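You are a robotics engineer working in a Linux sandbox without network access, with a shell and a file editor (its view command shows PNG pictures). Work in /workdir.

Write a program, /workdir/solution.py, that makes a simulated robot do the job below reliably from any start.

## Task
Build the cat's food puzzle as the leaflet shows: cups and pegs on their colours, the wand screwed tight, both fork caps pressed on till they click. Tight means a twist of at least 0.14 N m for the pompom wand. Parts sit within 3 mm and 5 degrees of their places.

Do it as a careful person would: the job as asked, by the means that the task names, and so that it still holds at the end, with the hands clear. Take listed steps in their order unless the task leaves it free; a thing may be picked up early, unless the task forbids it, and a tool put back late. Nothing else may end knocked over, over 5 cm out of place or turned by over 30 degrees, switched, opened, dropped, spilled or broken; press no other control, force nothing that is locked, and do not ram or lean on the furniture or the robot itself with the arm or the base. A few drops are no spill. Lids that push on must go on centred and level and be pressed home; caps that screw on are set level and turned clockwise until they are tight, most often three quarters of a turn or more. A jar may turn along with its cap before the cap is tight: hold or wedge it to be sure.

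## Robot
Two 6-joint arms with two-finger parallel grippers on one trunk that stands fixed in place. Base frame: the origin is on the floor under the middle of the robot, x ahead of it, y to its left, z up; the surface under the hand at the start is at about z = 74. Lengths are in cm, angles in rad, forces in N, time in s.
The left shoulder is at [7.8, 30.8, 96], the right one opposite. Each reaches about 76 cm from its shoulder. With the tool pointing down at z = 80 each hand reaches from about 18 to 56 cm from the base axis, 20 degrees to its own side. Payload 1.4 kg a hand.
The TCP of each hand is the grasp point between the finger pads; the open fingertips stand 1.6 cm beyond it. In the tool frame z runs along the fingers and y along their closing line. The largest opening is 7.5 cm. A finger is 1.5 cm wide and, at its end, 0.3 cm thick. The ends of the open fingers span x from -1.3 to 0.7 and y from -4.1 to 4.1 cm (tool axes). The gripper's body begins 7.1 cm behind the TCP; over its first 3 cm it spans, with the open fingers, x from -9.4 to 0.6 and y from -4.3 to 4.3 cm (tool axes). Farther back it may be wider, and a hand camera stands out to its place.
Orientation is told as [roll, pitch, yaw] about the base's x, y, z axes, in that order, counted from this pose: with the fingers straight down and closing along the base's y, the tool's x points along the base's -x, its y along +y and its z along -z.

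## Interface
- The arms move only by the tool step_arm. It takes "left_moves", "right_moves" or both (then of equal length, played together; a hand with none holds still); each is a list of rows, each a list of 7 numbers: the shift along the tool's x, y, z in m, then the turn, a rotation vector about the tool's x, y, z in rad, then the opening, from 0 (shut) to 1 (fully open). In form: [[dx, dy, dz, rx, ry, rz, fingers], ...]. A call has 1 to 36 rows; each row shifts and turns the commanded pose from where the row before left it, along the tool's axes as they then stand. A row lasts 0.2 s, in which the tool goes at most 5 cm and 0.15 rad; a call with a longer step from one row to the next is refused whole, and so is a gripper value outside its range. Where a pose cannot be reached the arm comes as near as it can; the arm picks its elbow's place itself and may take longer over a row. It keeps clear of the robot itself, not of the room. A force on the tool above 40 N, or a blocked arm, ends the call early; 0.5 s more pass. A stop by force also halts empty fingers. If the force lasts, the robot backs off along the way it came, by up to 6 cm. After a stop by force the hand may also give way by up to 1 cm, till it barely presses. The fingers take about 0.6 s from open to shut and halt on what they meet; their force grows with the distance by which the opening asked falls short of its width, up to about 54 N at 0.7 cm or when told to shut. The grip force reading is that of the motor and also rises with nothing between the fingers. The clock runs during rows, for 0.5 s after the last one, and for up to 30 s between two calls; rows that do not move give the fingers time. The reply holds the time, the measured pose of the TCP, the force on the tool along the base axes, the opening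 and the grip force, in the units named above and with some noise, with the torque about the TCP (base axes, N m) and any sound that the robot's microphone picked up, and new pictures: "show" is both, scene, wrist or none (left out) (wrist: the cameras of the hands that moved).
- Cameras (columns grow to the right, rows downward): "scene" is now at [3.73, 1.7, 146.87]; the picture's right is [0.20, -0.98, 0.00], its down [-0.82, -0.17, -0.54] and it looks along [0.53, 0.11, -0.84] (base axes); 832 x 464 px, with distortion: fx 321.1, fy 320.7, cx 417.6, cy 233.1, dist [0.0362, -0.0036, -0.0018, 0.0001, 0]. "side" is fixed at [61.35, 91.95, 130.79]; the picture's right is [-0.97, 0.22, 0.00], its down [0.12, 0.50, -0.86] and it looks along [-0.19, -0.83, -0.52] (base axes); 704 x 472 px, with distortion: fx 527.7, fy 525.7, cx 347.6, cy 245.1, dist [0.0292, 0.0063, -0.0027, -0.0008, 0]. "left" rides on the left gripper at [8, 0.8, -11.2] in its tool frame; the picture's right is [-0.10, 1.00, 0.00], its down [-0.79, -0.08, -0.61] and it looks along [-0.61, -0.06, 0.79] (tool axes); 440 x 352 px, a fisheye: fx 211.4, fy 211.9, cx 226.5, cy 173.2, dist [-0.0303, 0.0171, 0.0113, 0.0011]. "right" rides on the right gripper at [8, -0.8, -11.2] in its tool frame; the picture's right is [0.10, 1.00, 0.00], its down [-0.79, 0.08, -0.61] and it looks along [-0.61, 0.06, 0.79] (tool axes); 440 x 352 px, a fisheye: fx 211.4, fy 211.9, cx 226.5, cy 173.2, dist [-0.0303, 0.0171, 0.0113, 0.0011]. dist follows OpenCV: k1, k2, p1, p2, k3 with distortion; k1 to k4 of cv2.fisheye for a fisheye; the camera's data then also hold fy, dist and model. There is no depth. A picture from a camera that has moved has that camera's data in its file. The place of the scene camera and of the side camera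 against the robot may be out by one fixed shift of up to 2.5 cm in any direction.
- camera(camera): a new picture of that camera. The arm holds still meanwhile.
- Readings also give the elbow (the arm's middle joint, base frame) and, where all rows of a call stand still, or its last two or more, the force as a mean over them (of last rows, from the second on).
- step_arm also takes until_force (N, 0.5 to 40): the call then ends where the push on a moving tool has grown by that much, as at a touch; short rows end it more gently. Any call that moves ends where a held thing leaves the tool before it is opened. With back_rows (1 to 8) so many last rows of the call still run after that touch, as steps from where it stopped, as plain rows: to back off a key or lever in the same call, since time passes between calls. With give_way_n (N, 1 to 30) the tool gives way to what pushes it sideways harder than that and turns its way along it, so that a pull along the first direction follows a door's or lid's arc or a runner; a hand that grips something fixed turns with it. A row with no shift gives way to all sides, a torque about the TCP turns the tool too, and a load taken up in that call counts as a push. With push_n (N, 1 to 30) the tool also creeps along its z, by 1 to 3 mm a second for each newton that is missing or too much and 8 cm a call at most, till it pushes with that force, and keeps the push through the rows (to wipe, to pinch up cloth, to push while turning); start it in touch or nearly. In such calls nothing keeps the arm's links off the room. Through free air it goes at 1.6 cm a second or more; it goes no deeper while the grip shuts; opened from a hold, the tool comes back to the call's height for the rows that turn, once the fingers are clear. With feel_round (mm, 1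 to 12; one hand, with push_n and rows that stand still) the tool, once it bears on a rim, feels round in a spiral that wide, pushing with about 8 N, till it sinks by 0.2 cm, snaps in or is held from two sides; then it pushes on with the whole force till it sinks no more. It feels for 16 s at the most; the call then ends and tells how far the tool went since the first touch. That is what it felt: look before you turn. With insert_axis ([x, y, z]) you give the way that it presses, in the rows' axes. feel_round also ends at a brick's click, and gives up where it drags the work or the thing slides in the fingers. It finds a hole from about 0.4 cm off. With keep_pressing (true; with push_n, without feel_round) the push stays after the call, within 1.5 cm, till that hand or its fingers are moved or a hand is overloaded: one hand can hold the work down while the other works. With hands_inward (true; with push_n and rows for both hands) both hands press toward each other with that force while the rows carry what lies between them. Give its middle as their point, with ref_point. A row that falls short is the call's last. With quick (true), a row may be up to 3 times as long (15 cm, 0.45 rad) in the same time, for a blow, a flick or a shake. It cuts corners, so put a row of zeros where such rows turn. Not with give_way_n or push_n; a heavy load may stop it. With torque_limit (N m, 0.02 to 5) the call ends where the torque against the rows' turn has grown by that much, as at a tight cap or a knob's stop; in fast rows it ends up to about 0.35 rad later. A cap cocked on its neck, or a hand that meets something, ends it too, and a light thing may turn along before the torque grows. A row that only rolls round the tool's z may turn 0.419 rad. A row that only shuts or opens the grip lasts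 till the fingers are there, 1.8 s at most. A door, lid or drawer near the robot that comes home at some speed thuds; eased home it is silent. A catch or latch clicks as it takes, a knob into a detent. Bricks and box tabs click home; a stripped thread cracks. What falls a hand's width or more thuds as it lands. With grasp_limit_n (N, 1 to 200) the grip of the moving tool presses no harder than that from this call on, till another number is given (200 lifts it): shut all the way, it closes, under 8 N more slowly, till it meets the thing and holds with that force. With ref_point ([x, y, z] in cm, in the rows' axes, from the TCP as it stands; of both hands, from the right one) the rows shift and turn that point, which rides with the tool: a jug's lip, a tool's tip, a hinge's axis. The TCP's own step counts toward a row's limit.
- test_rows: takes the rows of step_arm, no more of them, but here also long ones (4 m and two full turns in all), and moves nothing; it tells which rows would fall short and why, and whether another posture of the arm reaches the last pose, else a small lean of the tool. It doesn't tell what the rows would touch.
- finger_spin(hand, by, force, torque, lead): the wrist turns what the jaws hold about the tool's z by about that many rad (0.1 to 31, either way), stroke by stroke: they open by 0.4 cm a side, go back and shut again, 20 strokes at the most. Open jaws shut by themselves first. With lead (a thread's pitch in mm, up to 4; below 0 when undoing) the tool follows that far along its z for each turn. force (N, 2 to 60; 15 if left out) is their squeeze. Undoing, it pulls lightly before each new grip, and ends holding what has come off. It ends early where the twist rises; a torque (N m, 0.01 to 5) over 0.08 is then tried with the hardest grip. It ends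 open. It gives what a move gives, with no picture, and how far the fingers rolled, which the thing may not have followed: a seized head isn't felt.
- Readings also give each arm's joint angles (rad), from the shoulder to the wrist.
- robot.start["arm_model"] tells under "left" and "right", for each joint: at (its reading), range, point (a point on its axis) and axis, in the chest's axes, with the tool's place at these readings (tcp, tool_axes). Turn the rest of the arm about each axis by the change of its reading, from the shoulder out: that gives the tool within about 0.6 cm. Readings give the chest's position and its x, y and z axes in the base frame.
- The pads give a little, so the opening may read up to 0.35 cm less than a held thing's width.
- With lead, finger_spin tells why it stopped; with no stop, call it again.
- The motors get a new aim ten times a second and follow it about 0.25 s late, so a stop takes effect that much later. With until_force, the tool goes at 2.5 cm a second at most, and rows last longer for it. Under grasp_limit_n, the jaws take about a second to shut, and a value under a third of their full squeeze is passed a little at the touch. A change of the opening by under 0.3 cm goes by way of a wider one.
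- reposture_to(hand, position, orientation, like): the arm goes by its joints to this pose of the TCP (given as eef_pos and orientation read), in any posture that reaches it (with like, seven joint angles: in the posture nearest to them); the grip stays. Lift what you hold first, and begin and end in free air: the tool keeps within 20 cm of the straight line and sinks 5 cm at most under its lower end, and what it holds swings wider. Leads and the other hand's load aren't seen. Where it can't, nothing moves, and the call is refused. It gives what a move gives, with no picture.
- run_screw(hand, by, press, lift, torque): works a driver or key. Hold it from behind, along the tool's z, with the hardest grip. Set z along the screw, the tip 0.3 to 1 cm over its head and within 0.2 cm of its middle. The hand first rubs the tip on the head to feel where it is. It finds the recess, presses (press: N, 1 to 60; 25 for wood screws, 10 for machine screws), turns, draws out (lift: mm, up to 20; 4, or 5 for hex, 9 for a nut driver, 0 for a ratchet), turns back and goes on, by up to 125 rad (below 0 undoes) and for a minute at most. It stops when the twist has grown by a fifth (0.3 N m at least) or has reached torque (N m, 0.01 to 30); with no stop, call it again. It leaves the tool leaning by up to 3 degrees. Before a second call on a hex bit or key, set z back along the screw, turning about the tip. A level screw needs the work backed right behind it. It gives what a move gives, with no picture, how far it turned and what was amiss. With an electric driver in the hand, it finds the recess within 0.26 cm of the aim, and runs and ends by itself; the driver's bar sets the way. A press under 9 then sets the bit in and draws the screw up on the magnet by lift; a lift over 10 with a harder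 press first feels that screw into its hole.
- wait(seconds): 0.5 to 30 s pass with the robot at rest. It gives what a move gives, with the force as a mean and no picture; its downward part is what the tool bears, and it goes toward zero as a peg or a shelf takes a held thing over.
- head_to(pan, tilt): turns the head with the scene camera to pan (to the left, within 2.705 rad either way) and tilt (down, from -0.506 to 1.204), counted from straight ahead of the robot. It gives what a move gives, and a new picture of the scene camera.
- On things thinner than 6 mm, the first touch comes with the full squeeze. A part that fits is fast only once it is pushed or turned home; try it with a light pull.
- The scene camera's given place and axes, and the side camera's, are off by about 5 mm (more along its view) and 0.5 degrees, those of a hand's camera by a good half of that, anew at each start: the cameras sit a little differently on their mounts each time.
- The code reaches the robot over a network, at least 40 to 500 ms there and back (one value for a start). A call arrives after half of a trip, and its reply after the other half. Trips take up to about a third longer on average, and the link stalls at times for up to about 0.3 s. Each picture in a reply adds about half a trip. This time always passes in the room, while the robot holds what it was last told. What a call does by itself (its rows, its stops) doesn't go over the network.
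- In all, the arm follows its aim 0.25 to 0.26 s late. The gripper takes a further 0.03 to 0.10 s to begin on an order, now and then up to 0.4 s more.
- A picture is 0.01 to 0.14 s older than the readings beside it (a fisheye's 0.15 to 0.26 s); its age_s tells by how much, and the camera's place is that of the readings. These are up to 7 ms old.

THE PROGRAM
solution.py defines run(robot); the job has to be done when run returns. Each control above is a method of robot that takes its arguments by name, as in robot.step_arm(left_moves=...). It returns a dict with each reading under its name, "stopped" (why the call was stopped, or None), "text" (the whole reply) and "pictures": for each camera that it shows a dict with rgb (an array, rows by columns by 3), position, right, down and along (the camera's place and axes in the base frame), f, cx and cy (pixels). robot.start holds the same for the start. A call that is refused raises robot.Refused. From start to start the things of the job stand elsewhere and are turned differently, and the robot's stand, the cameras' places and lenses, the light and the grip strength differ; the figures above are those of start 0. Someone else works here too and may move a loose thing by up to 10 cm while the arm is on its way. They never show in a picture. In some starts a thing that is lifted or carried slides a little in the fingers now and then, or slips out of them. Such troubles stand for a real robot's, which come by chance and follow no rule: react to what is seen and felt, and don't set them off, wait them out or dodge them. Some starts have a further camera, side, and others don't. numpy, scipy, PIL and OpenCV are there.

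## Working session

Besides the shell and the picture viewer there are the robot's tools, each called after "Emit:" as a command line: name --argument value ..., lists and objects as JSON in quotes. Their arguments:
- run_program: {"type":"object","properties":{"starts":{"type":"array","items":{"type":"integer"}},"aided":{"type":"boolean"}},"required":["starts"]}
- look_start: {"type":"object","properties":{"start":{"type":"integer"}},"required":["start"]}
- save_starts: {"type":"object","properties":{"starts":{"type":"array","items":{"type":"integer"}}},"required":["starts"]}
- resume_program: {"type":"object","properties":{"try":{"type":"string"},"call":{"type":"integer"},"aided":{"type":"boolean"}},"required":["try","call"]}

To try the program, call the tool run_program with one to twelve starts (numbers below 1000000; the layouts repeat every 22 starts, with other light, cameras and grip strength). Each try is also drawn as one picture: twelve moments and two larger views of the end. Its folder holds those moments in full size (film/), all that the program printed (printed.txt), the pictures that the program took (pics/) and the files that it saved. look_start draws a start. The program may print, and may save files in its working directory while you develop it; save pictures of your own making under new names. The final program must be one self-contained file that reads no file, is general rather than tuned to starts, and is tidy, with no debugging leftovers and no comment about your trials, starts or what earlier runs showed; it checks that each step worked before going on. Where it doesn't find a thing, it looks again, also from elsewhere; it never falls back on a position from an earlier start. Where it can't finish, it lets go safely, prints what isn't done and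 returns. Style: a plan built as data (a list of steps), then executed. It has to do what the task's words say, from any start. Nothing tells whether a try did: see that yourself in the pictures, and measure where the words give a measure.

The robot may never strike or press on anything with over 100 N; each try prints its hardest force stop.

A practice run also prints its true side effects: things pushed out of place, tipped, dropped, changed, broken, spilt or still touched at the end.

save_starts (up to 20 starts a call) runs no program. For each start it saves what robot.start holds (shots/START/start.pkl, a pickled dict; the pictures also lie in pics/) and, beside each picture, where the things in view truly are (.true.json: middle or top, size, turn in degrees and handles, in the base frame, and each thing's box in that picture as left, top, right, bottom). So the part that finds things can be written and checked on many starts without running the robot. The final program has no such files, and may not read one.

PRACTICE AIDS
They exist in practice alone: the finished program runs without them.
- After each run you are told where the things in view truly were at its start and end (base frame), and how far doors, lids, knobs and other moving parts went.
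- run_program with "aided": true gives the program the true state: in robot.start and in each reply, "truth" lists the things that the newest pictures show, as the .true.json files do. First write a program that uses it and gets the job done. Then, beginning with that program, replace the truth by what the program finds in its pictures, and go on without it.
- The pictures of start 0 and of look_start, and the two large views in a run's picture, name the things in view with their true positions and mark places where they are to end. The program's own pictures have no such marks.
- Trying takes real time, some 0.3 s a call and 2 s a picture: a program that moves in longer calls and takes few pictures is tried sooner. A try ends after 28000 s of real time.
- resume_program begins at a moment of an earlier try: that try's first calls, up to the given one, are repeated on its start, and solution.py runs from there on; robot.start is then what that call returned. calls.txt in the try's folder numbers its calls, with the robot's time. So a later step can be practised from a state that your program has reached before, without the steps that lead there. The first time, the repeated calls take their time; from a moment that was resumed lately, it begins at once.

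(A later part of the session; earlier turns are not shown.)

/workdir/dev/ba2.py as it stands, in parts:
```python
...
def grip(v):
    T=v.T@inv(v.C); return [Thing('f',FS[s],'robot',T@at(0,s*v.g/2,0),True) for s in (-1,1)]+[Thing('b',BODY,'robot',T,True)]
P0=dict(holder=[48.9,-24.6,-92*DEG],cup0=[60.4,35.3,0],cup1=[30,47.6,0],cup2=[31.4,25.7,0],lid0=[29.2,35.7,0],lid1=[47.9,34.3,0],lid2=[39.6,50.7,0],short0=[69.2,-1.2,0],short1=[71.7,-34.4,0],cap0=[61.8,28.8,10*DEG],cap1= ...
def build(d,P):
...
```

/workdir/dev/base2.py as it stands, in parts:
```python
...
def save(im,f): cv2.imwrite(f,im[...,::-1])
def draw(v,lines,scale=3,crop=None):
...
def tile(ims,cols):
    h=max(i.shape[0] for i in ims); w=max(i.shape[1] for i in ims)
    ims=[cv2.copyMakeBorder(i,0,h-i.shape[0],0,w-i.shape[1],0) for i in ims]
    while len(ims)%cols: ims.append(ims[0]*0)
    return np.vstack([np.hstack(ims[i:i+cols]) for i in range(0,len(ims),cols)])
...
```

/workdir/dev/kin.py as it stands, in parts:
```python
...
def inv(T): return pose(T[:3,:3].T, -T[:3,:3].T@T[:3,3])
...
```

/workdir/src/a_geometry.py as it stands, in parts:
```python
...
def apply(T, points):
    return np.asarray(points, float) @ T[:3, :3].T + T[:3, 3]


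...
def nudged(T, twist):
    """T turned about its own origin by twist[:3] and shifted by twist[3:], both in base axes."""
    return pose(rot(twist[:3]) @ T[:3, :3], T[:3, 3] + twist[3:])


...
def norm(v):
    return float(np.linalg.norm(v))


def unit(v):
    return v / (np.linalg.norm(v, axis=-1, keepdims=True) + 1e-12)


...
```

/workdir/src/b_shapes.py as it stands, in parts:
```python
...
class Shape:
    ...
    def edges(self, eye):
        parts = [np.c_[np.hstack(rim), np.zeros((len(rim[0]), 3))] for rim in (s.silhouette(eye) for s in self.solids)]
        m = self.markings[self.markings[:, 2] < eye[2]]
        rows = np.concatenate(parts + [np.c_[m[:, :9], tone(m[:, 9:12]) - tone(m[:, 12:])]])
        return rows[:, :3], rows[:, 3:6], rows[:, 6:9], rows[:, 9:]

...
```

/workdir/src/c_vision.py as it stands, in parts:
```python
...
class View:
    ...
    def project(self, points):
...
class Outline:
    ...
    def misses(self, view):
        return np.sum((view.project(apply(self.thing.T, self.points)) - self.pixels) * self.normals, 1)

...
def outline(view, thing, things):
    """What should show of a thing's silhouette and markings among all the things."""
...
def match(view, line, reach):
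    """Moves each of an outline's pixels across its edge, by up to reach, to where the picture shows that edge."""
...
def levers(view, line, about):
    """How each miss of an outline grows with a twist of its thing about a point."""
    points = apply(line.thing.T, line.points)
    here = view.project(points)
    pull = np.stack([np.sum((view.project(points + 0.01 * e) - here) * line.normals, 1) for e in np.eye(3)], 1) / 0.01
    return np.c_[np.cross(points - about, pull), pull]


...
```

View /workdir/v/a.png

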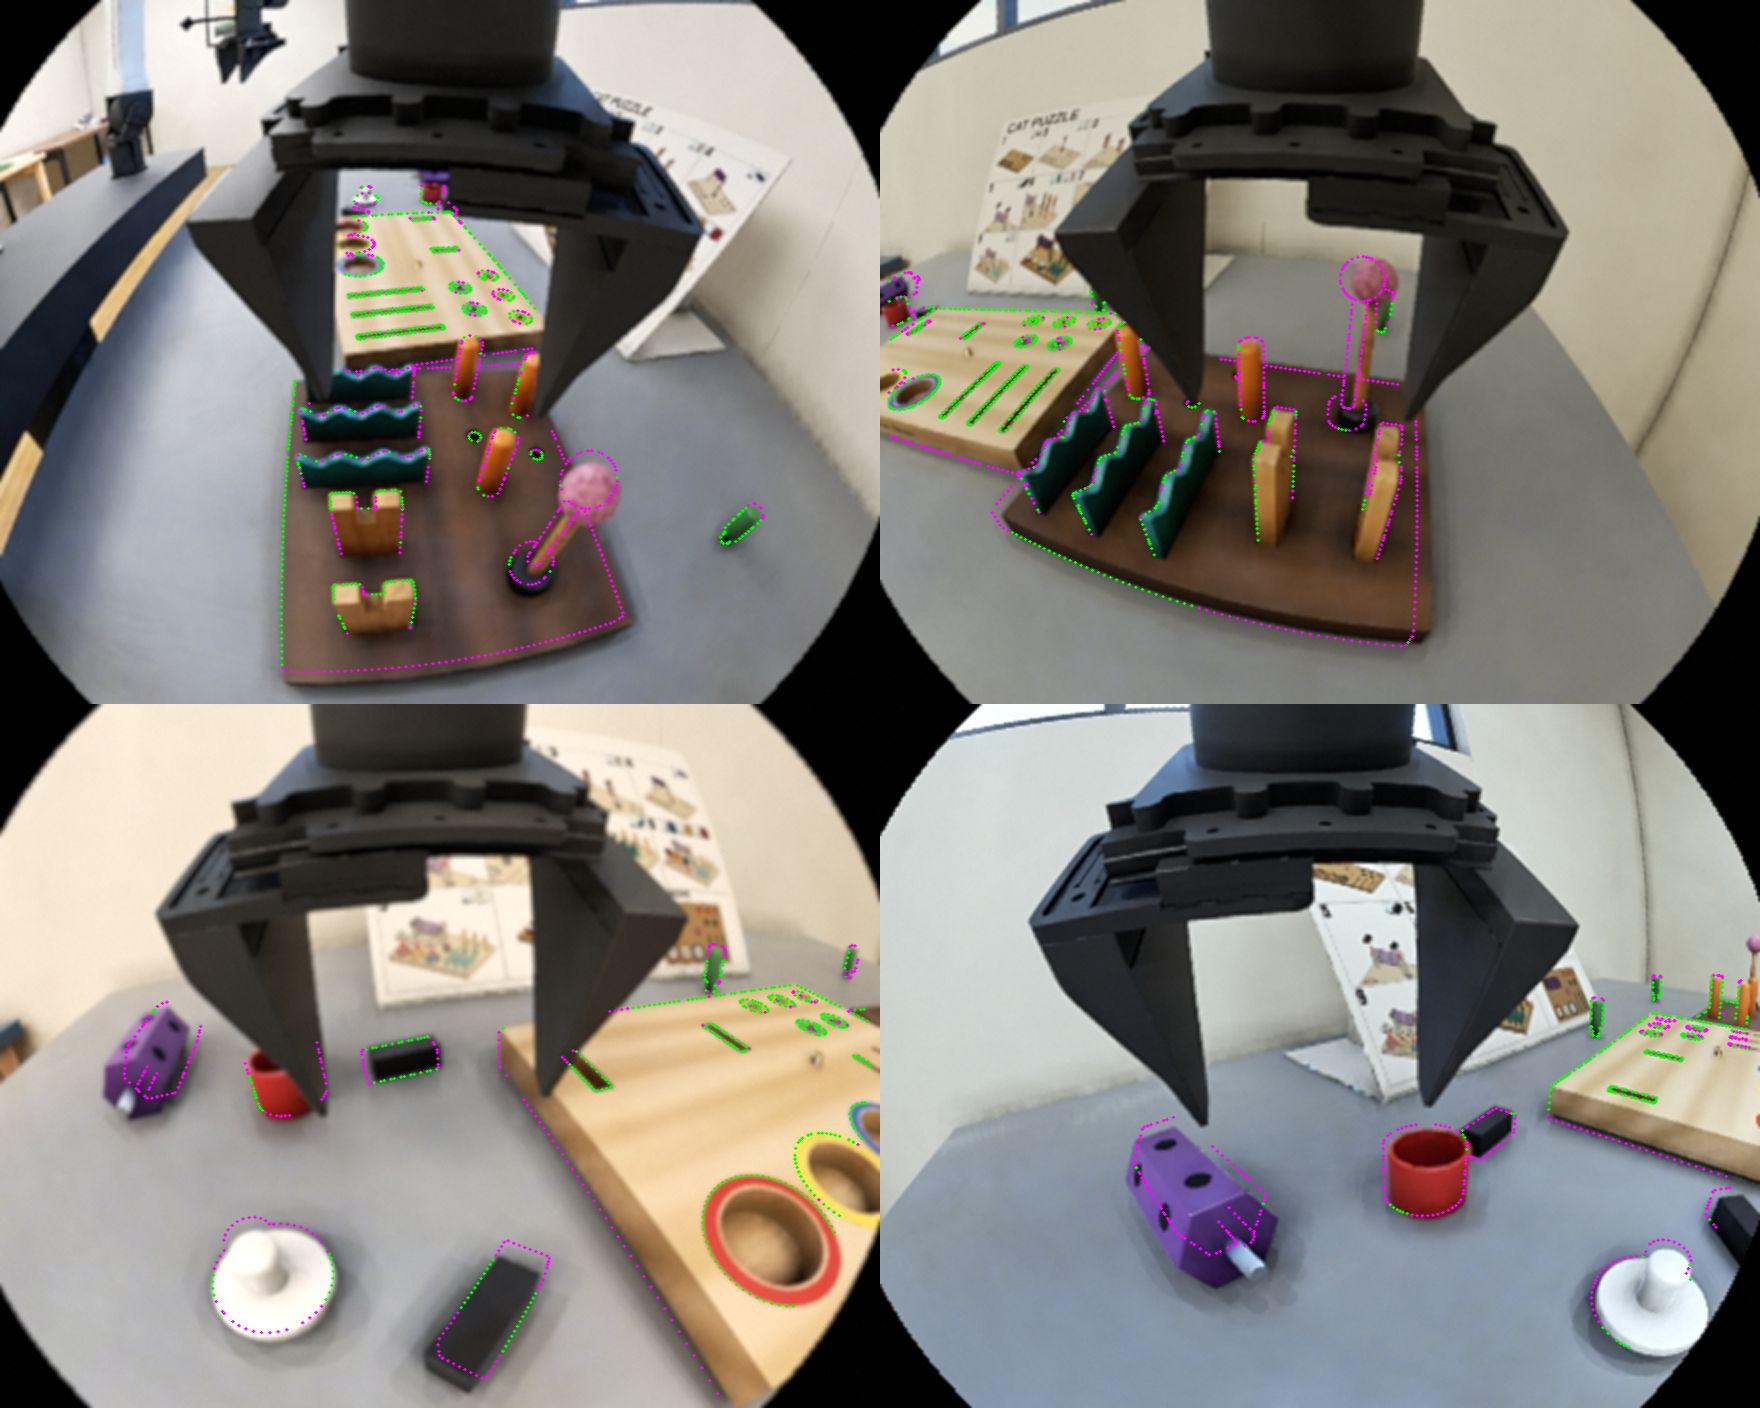

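```bash
cd /workdir; cat > dev/ba3.py <<'E'
import sys
__name__='x'; exec(open('dev/ba2.py').read())
from scipy.spatial import cKDTree
d=dict(DIM); P={k:list(v) for k,v in P0.items()}
d.update(hwu=7.6,hwv=4.8,lk=0.7,ls=0.7,hw=11.8,bt=2.2,dr=2.5,dl=4.2); P['drum']=[65.3,47.3,10*DEG]; P['cap1']=[45.3,27.2,50*DEG]; P['holder']=[48.9,-25.2,-92*DEG]
d.update(hfu=-9.2,hku=3.8,hpu=-9.2,hwu=7.0)
for v in V: v.T[2,3]-=0.2
if len(sys.argv)>1: d,P,Ts=pickle.load(open('dev/ba3.pkl','rb')); [setattr(v,'T',T) for v,T in zip(V,Ts)]; d={**DIM,**d}
GAMMA=float(sys.argv[1]) if len(sys.argv)>1 else 1.0
keys=[k for k in d if k not in('hx','hy','ch','lh','tall','short','kh','fh','lkz','lp','ci','ptr')]; pk=[(k,i) for k in P for i in range(3) if i<2 or k in('holder','cap0','cap1','drum')]
def sil(v,t):
    l,tan,out,m=t.shape.edges(apply(inv(t.T),v.eye)); X=apply(t.T,l); R=t.T[:3,:3]; p=v.project(X)
    n=unit((v.project(X+.02*tan@R.T)-p)[:,::-1]*[1,-1]); n*=np.sign(np.sum(n*(v.project(X+.02*out@R.T)-p),1))[:,None]
    return p,n
for it,reach in enumerate((9,7,5,4,3,2.5) if len(sys.argv)==1 else (2.5,2,2)):
    T=build(d,P); TP=[]
    for k in keys: TP.append(build({**d,k:d[k]+0.02},P))
    same=[[np.array_equal(a.T,b.T) and a.shape.corners.shape==b.shape.corners.shape and np.array_equal(a.shape.corners,b.shape.corners) and np.array_equal(a.shape.markings,b.shape.markings) for a,b in zip(T,Tp)] for Tp in TP]
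    n=len(keys)+len(pk)+6*len(V); H=np.zeros((n,n)); g=np.zeros(n); st={}
    for iv,v in enumerate(V):
        G=grip(v)
        for it_,t in enumerate(T):
            if norm(t.T[:3,3]-v.eye)>(60 if it_<2 else 38): continue
            l=match(v,outline(v,t,T+G),reach)
            if l.found.sum()<4: continue
            J=np.zeros((len(l.points),n)); p0=v.project(apply(t.T,l.points))
            for ik,k in enumerate(keys):
                if same[ik][it_]: continue
                p,nn=sil(v,TP[ik][it_]); _,j=cKDTree(np.c_[p,nn*6]).query(np.c_[p0,l.normals*6])
                pb,nb=sil(v,t); 
                J[:,ik]=np.clip(np.sum((p[j]-p0)*unit(nn[j]+l.normals),1)/0.02,-40,40)
            own='holder' if 1<=it_<=10 else t.kind
            if own in P:
                Lv=levers(v,l,np.r_[P[own][:2],74])
                for i,c in enumerate((3,4,2)):
                    if (own,i) in pk: J[:,len(keys)+pk.index((own,i))]=Lv[:,c]
            J[:,n-6*len(V)+6*iv:][:,:6]=-levers(v,l,v.eye)
            sc=max(0.4,reach/4); r=l.misses(v); w=l.found/(1+(r/sc)**2)**1.5/sc**2
            H+=J.T@(J*w[:,None]); g+=J.T@(w*r); st.setdefault(t.kind.rstrip('012'),[]).append(r[l.found])
    lam=np.r_[np.full(len(keys),400.),np.full(len(pk),10.),np.tile([3e4,3e4,3e4,100,100,100],len(V))]
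    x=-np.linalg.solve(H+np.diag(lam),g)
    for k,dx in zip(keys,x): d[k]=float(max(d[k]+dx,0.01) if d[k]>0 else d[k]+dx)
    for (k,i),dx in zip(pk,x[len(keys):]): P[k][i]+=dx
    for iv,v in enumerate(V): v.T=nudged(v.T,x[n-6*len(V)+6*iv:][:6])
    print(reach,{k:round(float(1.48*np.median(abs(np.concatenate(r)))),2) for k,r in st.items()})
print({k:round(v,2) for k,v in d.items()}); print({k:np.round(v,2).tolist() for k,v in P.items()})
if GAMMA==1: pickle.dump((d,P,[v.T for v in V]),open('dev/ba3.pkl','wb'))
T=build(d,P); N={v.name:v for v in V}; ims=[]
for n,k in (('v3r14',10),('v5r14',6),('v5r19',2),('v3l35',15),('v3l35',20),('v5l47',21),('v3l39',21),('v3l39',11),('v3r26',17),('v5l50',14),('v5r17',8),('v3l37',19)):
    v=N[n]; L=[match(v,outline(v,t,T+grip(v)),2) for t in T]; c=apply(T[k].T,T[k].shape.middle); r=T[k].shape.radius*1.15/norm(c-v.eye)*211
    ims.append(cv2.resize(draw(v,L,max(2,int(200/r)),(v.project(c),r)),(400,400)))
save(tile(ims,4),'v/a.png')
E
time python3 dev/ba3.py; python3 dev/ba3.py 2.2;  python3 dev/ba3.py 1.0
```

```text
9 {'board': 0.32, 'holder': 1.58, 'fence': 1.17, 'fork': 1.71, 'tall': 2.01, 'wand': 1.71, 'short': 1.43, 'cup': 3.8, 'cap': 2.35, 'lid': 3.25, 'drum': 8.17}
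7 {'board': 0.35, 'holder': 0.8, 'fence': 0.56, 'fork': 0.73, 'tall': 0.72, 'wand': 0.86, 'short': 0.73, 'cup': 1.9, 'cap': 0.91, 'lid': 1.13, 'drum': 5.13}
5 {'board': 0.36, 'holder': 0.44, 'fence': 0.48, 'fork': 0.57, 'tall': 0.54, 'wand': 0.55, 'short': 0.64, 'cup': 1.48, 'cap': 0.65, 'lid': 0.55, 'drum': 3.55}
4 {'board': 0.35, 'holder': 0.37, 'fence': 0.45, 'fork': 0.52, 'tall': 0.44, 'wand': 0.42, 'short': 0.56, 'cup': 1.26, 'cap': 0.56, 'lid': 0.41, 'drum': 2.65}
3 {'board': 0.35, 'holder': 0.35, 'fence': 0.43, 'fork': 0.43, 'tall': 0.42, 'wand': 0.34, 'short': 0.58, 'cup': 1.11, 'cap': 0.47, 'lid': 0.34, 'drum': 1.48}
2.5 {'board': 0.34, 'holder': 0.32, 'fence': 0.42, 'fork': 0.39, 'tall': 0.39, 'wand': 0.33, 'short': 0.55, 'cup': 0.94, 'cap': 0.4, 'lid': 0.3, 'drum': 0.93}
{'bt': 2.36, 'ht': 1.55, 'hw': 12.06, 'hl': 10.53, 'hx': 0, 'hy': 0, 'hfu': -9.54, 'hfv': -4.99, 'hku': 3.45, 'hkv': -4.99, 'hpu': -9.54, 'hpv': 3.49, 'hpv2': 8.0, 'hwu': 6.96, 'hwv': 4.48, 'hr': 0.52, 'wr': 1.38, 'wh': 1.41, 'wc': 0.42, 'sr': 0.44, 'br': 1.37, 'bz': 10.19, 'pr': 0.78, 'pt': 1.17, 'ptr': 0.45, 'pc': 0.49, 'tall': 6.8, 'short': 4.5, 'kw': 1.79, 'kt': 0.48, 'kh': 7.4, 'kn': 0.45, 'kd': 5.54, 'kc': 0.45, 'fl': 4.17, 'ft': 0.29, 'fh': 4.4, 'fv': 3.64, 'cr': 1.93, 'ch': 3.0, 'cc': 0.02, 'ci': 1.85, 'lp': 1.75, 'lz0': 0.74, 'lz1': 0.97, 'lr': 2.25, 'ls': 0.85, 'lk': 0.63, 'lkz': 2.4, 'lh': 3.0, 'al': 2.08, 'aw': 0.8, 'ah': 1.38, 'dr': 2.4, 'dl': 4.14, 'xr': 0.35, 'xl': 5.9}
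{'holder': [49.16, -25.44, -1.6], 'cup0': [59.91, 35.38, 0.0], 'cup1': [29.8, 47.54, 0.0], 'cup2': [31.25, 25.75, 0.0], 'lid0': [28.91, 35.61, 0.0], 'lid1': [47.58, 34.35, 0.0], 'lid2': [39.22, 50.64, 0.0], 'short0': [69.15, -1.1, 0.0], 'short1': [71.62, -34.37, 0.0], 'cap0': [62.05, 28.59, 0.2], 'cap1': [45.32, 27.45, 0.82], 'drum': [63.99, 46.61, 0.18]}
2.5 {'board': 0.45, 'holder': 0.55, 'fence': 0.51, 'fork': 0.52, 'tall': 0.38, 'wand': 0.51, 'short': 0.52, 'cup': 0.96, 'cap': 0.72, 'lid': 0.46, 'drum': 0.82}
2 {'board': 0.42, 'holder': 0.31, 'fence': 0.37, 'fork': 0.34, 'tall': 0.34, 'wand': 0.42, 'short': 0.47, 'cup': 0.78, 'cap': 0.47, 'lid': 0.26, 'drum': 0.48}
2 {'board': 0.42, 'holder': 0.26, 'fence': 0.37, 'fork': 0.33, 'tall': 0.34, 'wand': 0.39, 'short': 0.42, 'cup': 0.71, 'cap': 0.4, 'lid': 0.26, 'drum': 0.36}
{'bt': 2.46, 'ht': 1.65, 'hw': 12.07, 'hl': 10.57, 'hx': 0, 'hy': 0, 'hfu': -9.54, 'hfv': -5.01, 'hku': 3.45, 'hkv': -5.01, 'hpu': -9.53, 'hpv': 3.48, 'hpv2': 8.0, 'hwu': 6.96, 'hwv': 4.45, 'hr': 0.61, 'wr': 1.45, 'wh': 1.49, 'wc': 0.56, 'sr': 0.43, 'br': 1.36, 'bz': 10.16, 'pr': 0.78, 'pt': 1.29, 'ptr': 0.45, 'pc': 0.41, 'tall': 6.8, 'short': 4.5, 'kw': 1.76, 'kt': 0.46, 'kh': 7.4, 'kn': 0.48, 'kd': 5.59, 'kc': 0.4, 'fl': 4.19, 'ft': 0.27, 'fh': 4.4, 'fv': 3.69, 'cr': 1.96, 'ch': 3.0, 'cc': 0.01, 'ci': 1.85, 'lp': 1.75, 'lz0': 0.8, 'lz1': 1.02, 'lr': 2.23, 'ls': 0.94, 'lk': 0.63, 'lkz': 2.4, 'lh': 3.0, 'al': 2.1, 'aw': 0.82, 'ah': 1.49, 'dr': 2.45, 'dl': 4.21, 'xr': 0.38, 'xl': 5.89}
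{'holder': [49.18, -25.44, -1.6], 'cup0': [59.94, 35.33, 0.0], 'cup1': [29.77, 47.49, 0.0], 'cup2': [31.23, 25.66, 0.0], 'lid0': [28.91, 35.55, 0.0], 'lid1': [47.59, 34.29, 0.0], 'lid2': [39.19, 50.56, 0.0], 'short0': [69.12, -1.1, 0.0], 'short1': [71.71, -34.39, 0.0], 'cap0': [62.08, 28.55, 0.2], 'cap1': [45.32, 27.4, 0.83], 'drum': [63.93, 46.56, 0.19]}
2.5 {'board': 0.33, 'holder': 0.3, 'fence': 0.41, 'fork': 0.38, 'tall': 0.39, 'wand': 0.32, 'short': 0.56, 'cup': 0.84, 'cap': 0.35, 'lid': 0.26, 'drum': 0.7}
2 {'board': 0.32, 'holder': 0.28, 'fence': 0.41, 'fork': 0.36, 'tall': 0.38, 'wand': 0.31, 'short': 0.57, 'cup': 0.73, 'cap': 0.3, 'lid': 0.25, 'drum': 0.45}
2 {'board': 0.31, 'holder': 0.27, 'fence': 0.41, 'fork': 0.35, 'tall': 0.37, 'wand': 0.31, 'short': 0.52, 'cup': 0.68, 'cap': 0.26, 'lid': 0.24, 'drum': 0.34}
{'bt': 2.44, 'ht': 1.6, 'hw': 12.05, 'hl': 10.53, 'hx': 0, 'hy': 0, 'hfu': -9.54, 'hfv': -5.0, 'hku': 3.46, 'hkv': -4.99, 'hpu': -9.54, 'hpv': 3.48, 'hpv2': 7.98, 'hwu': 6.96, 'hwv': 4.47, 'hr': 0.52, 'wr': 1.39, 'wh': 1.41, 'wc': 0.46, 'sr': 0.44, 'br': 1.38, 'bz': 10.17, 'pr': 0.78, 'pt': 1.23, 'ptr': 0.45, 'pc': 0.43, 'tall': 6.8, 'short': 4.5, 'kw': 1.79, 'kt': 0.48, 'kh': 7.4, 'kn': 0.45, 'kd': 5.54, 'kc': 0.43, 'fl': 4.16, 'ft': 0.3, 'fh': 4.4, 'fv': 3.69, 'cr': 1.93, 'ch': 3.0, 'cc': 0.05, 'ci': 1.85, 'lp': 1.75, 'lz0': 0.75, 'lz1': 1.0, 'lr': 2.25, 'ls': 0.95, 'lk': 0.63, 'lkz': 2.4, 'lh': 3.0, 'al': 2.07, 'aw': 0.79, 'ah': 1.43, 'dr': 2.43, 'dl': 4.18, 'xr': 0.41, 'xl': 5.89}
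{'holder': [49.18, -25.43, -1.6], 'cup0': [59.95, 35.35, 0.0], 'cup1': [29.8, 47.48, 0.0], 'cup2': [31.23, 25.69, 0.0], 'lid0': [28.92, 35.56, 0.0], 'lid1': [47.6, 34.3, 0.0], 'lid2': [39.22, 50.58, 0.0], 'short0': [69.17, -1.09, 0.0], 'short1': [71.65, -34.34, 0.0], 'cap0': [62.1, 28.55, 0.19], 'cap1': [45.33, 27.41, 0.83], 'drum': [63.95, 46.57, 0.19]}
real	2m17.598s
user	3m13.334s
sys	0m1.542s
```

View /workdir/v/a.png

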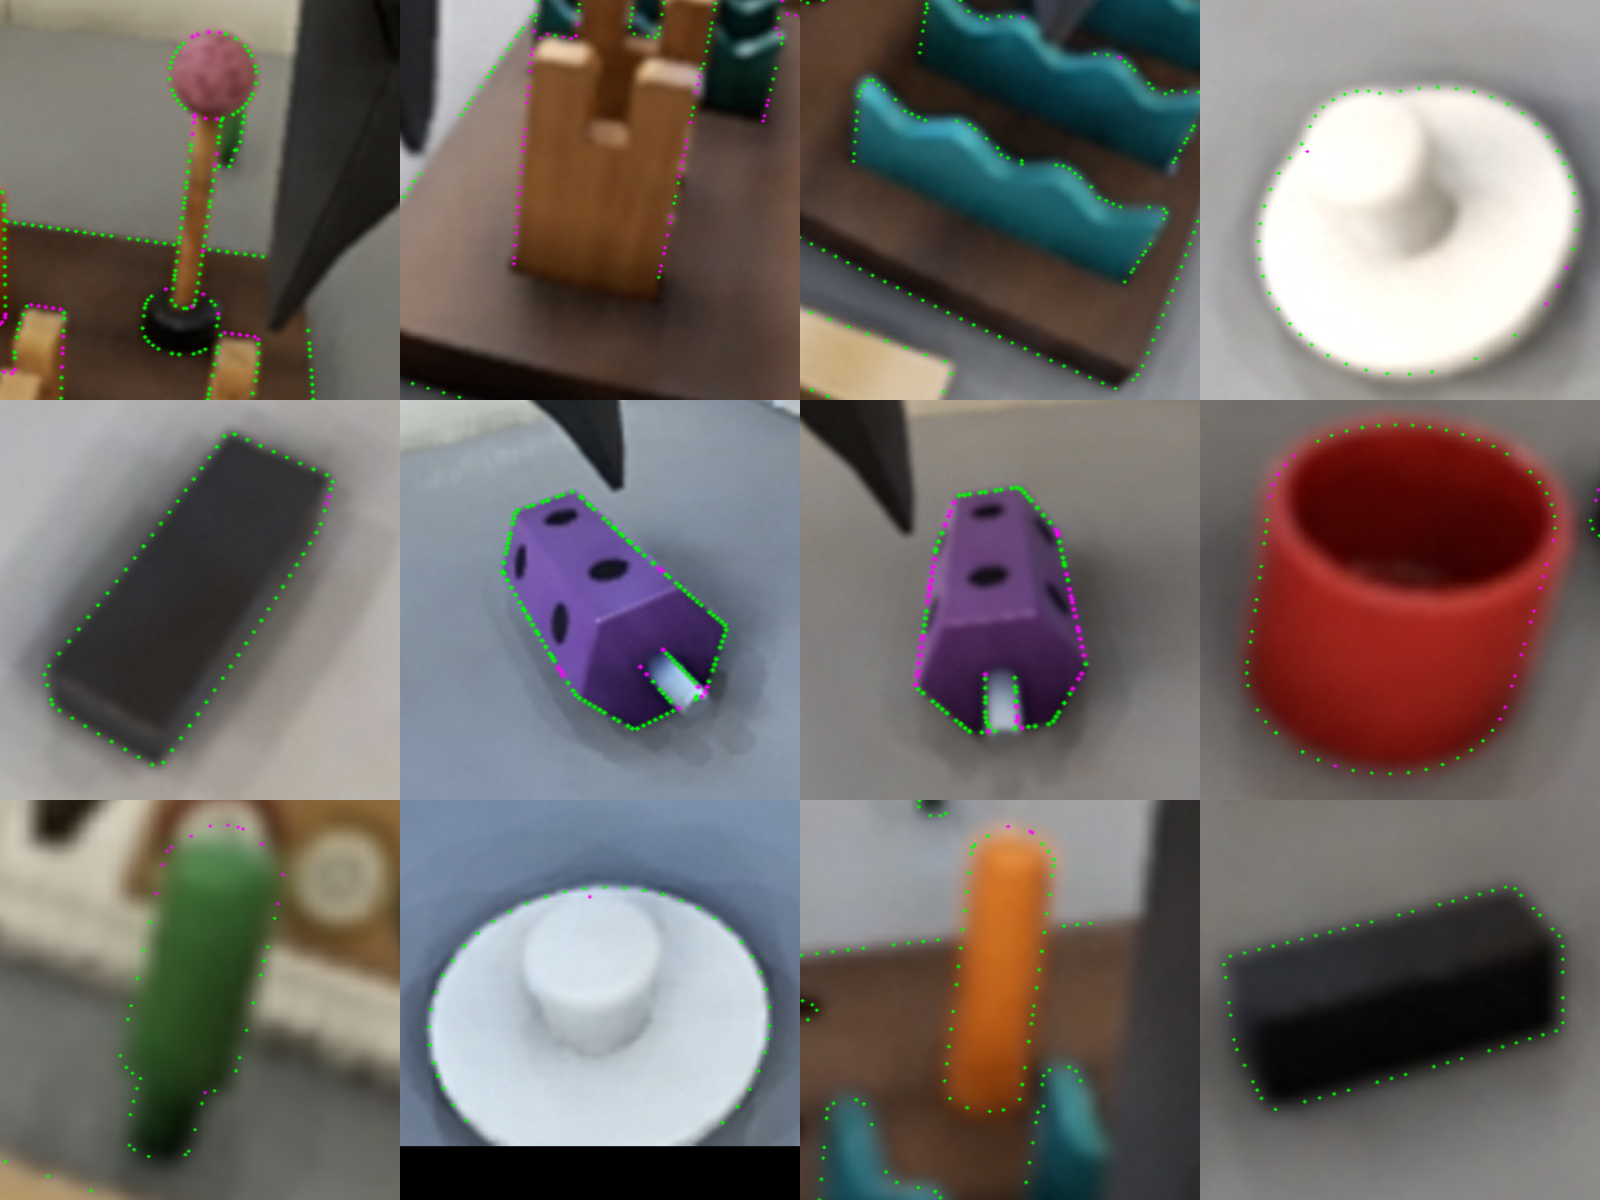

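```bash
cd /workdir; ls; ls src dev; wc -l src/* dev/*.py
```

```text
dev
pics
runs
shots
solution.py
src
start0
truth.py
v
dev:
armfit.pkl
armfit.py
armfit2.py
ba.py
ba0.pkl
ba2.py
ba3.pkl
ba3.py
base.py
base2.py
boardfit.py
cam.py
conv.py
dims.py
e1.py
e2.py
e3.py
e4.py
explore_lib.py
kin.py
mont.py
tri.py
v3.pkl
v5.pkl
vv.pkl

src:
a_geometry.py
b_shapes.py
c_vision.py
  168 src/a_geometry.py
  120 src/b_shapes.py
  210 src/c_vision.py
   11 dev/armfit.py
   27 dev/armfit2.py
   19 dev/ba.py
   24 dev/ba2.py
   52 dev/ba3.py
    3 dev/base.py
   21 dev/base2.py
  115 dev/boardfit.py
   43 dev/cam.py
    9 dev/conv.py
   36 dev/dims.py
   14 dev/e1.py
   25 dev/e2.py
   23 dev/e3.py
   17 dev/e4.py
   27 dev/explore_lib.py
   42 dev/kin.py
   13 dev/mont.py
   12 dev/tri.py
 1031 total
```

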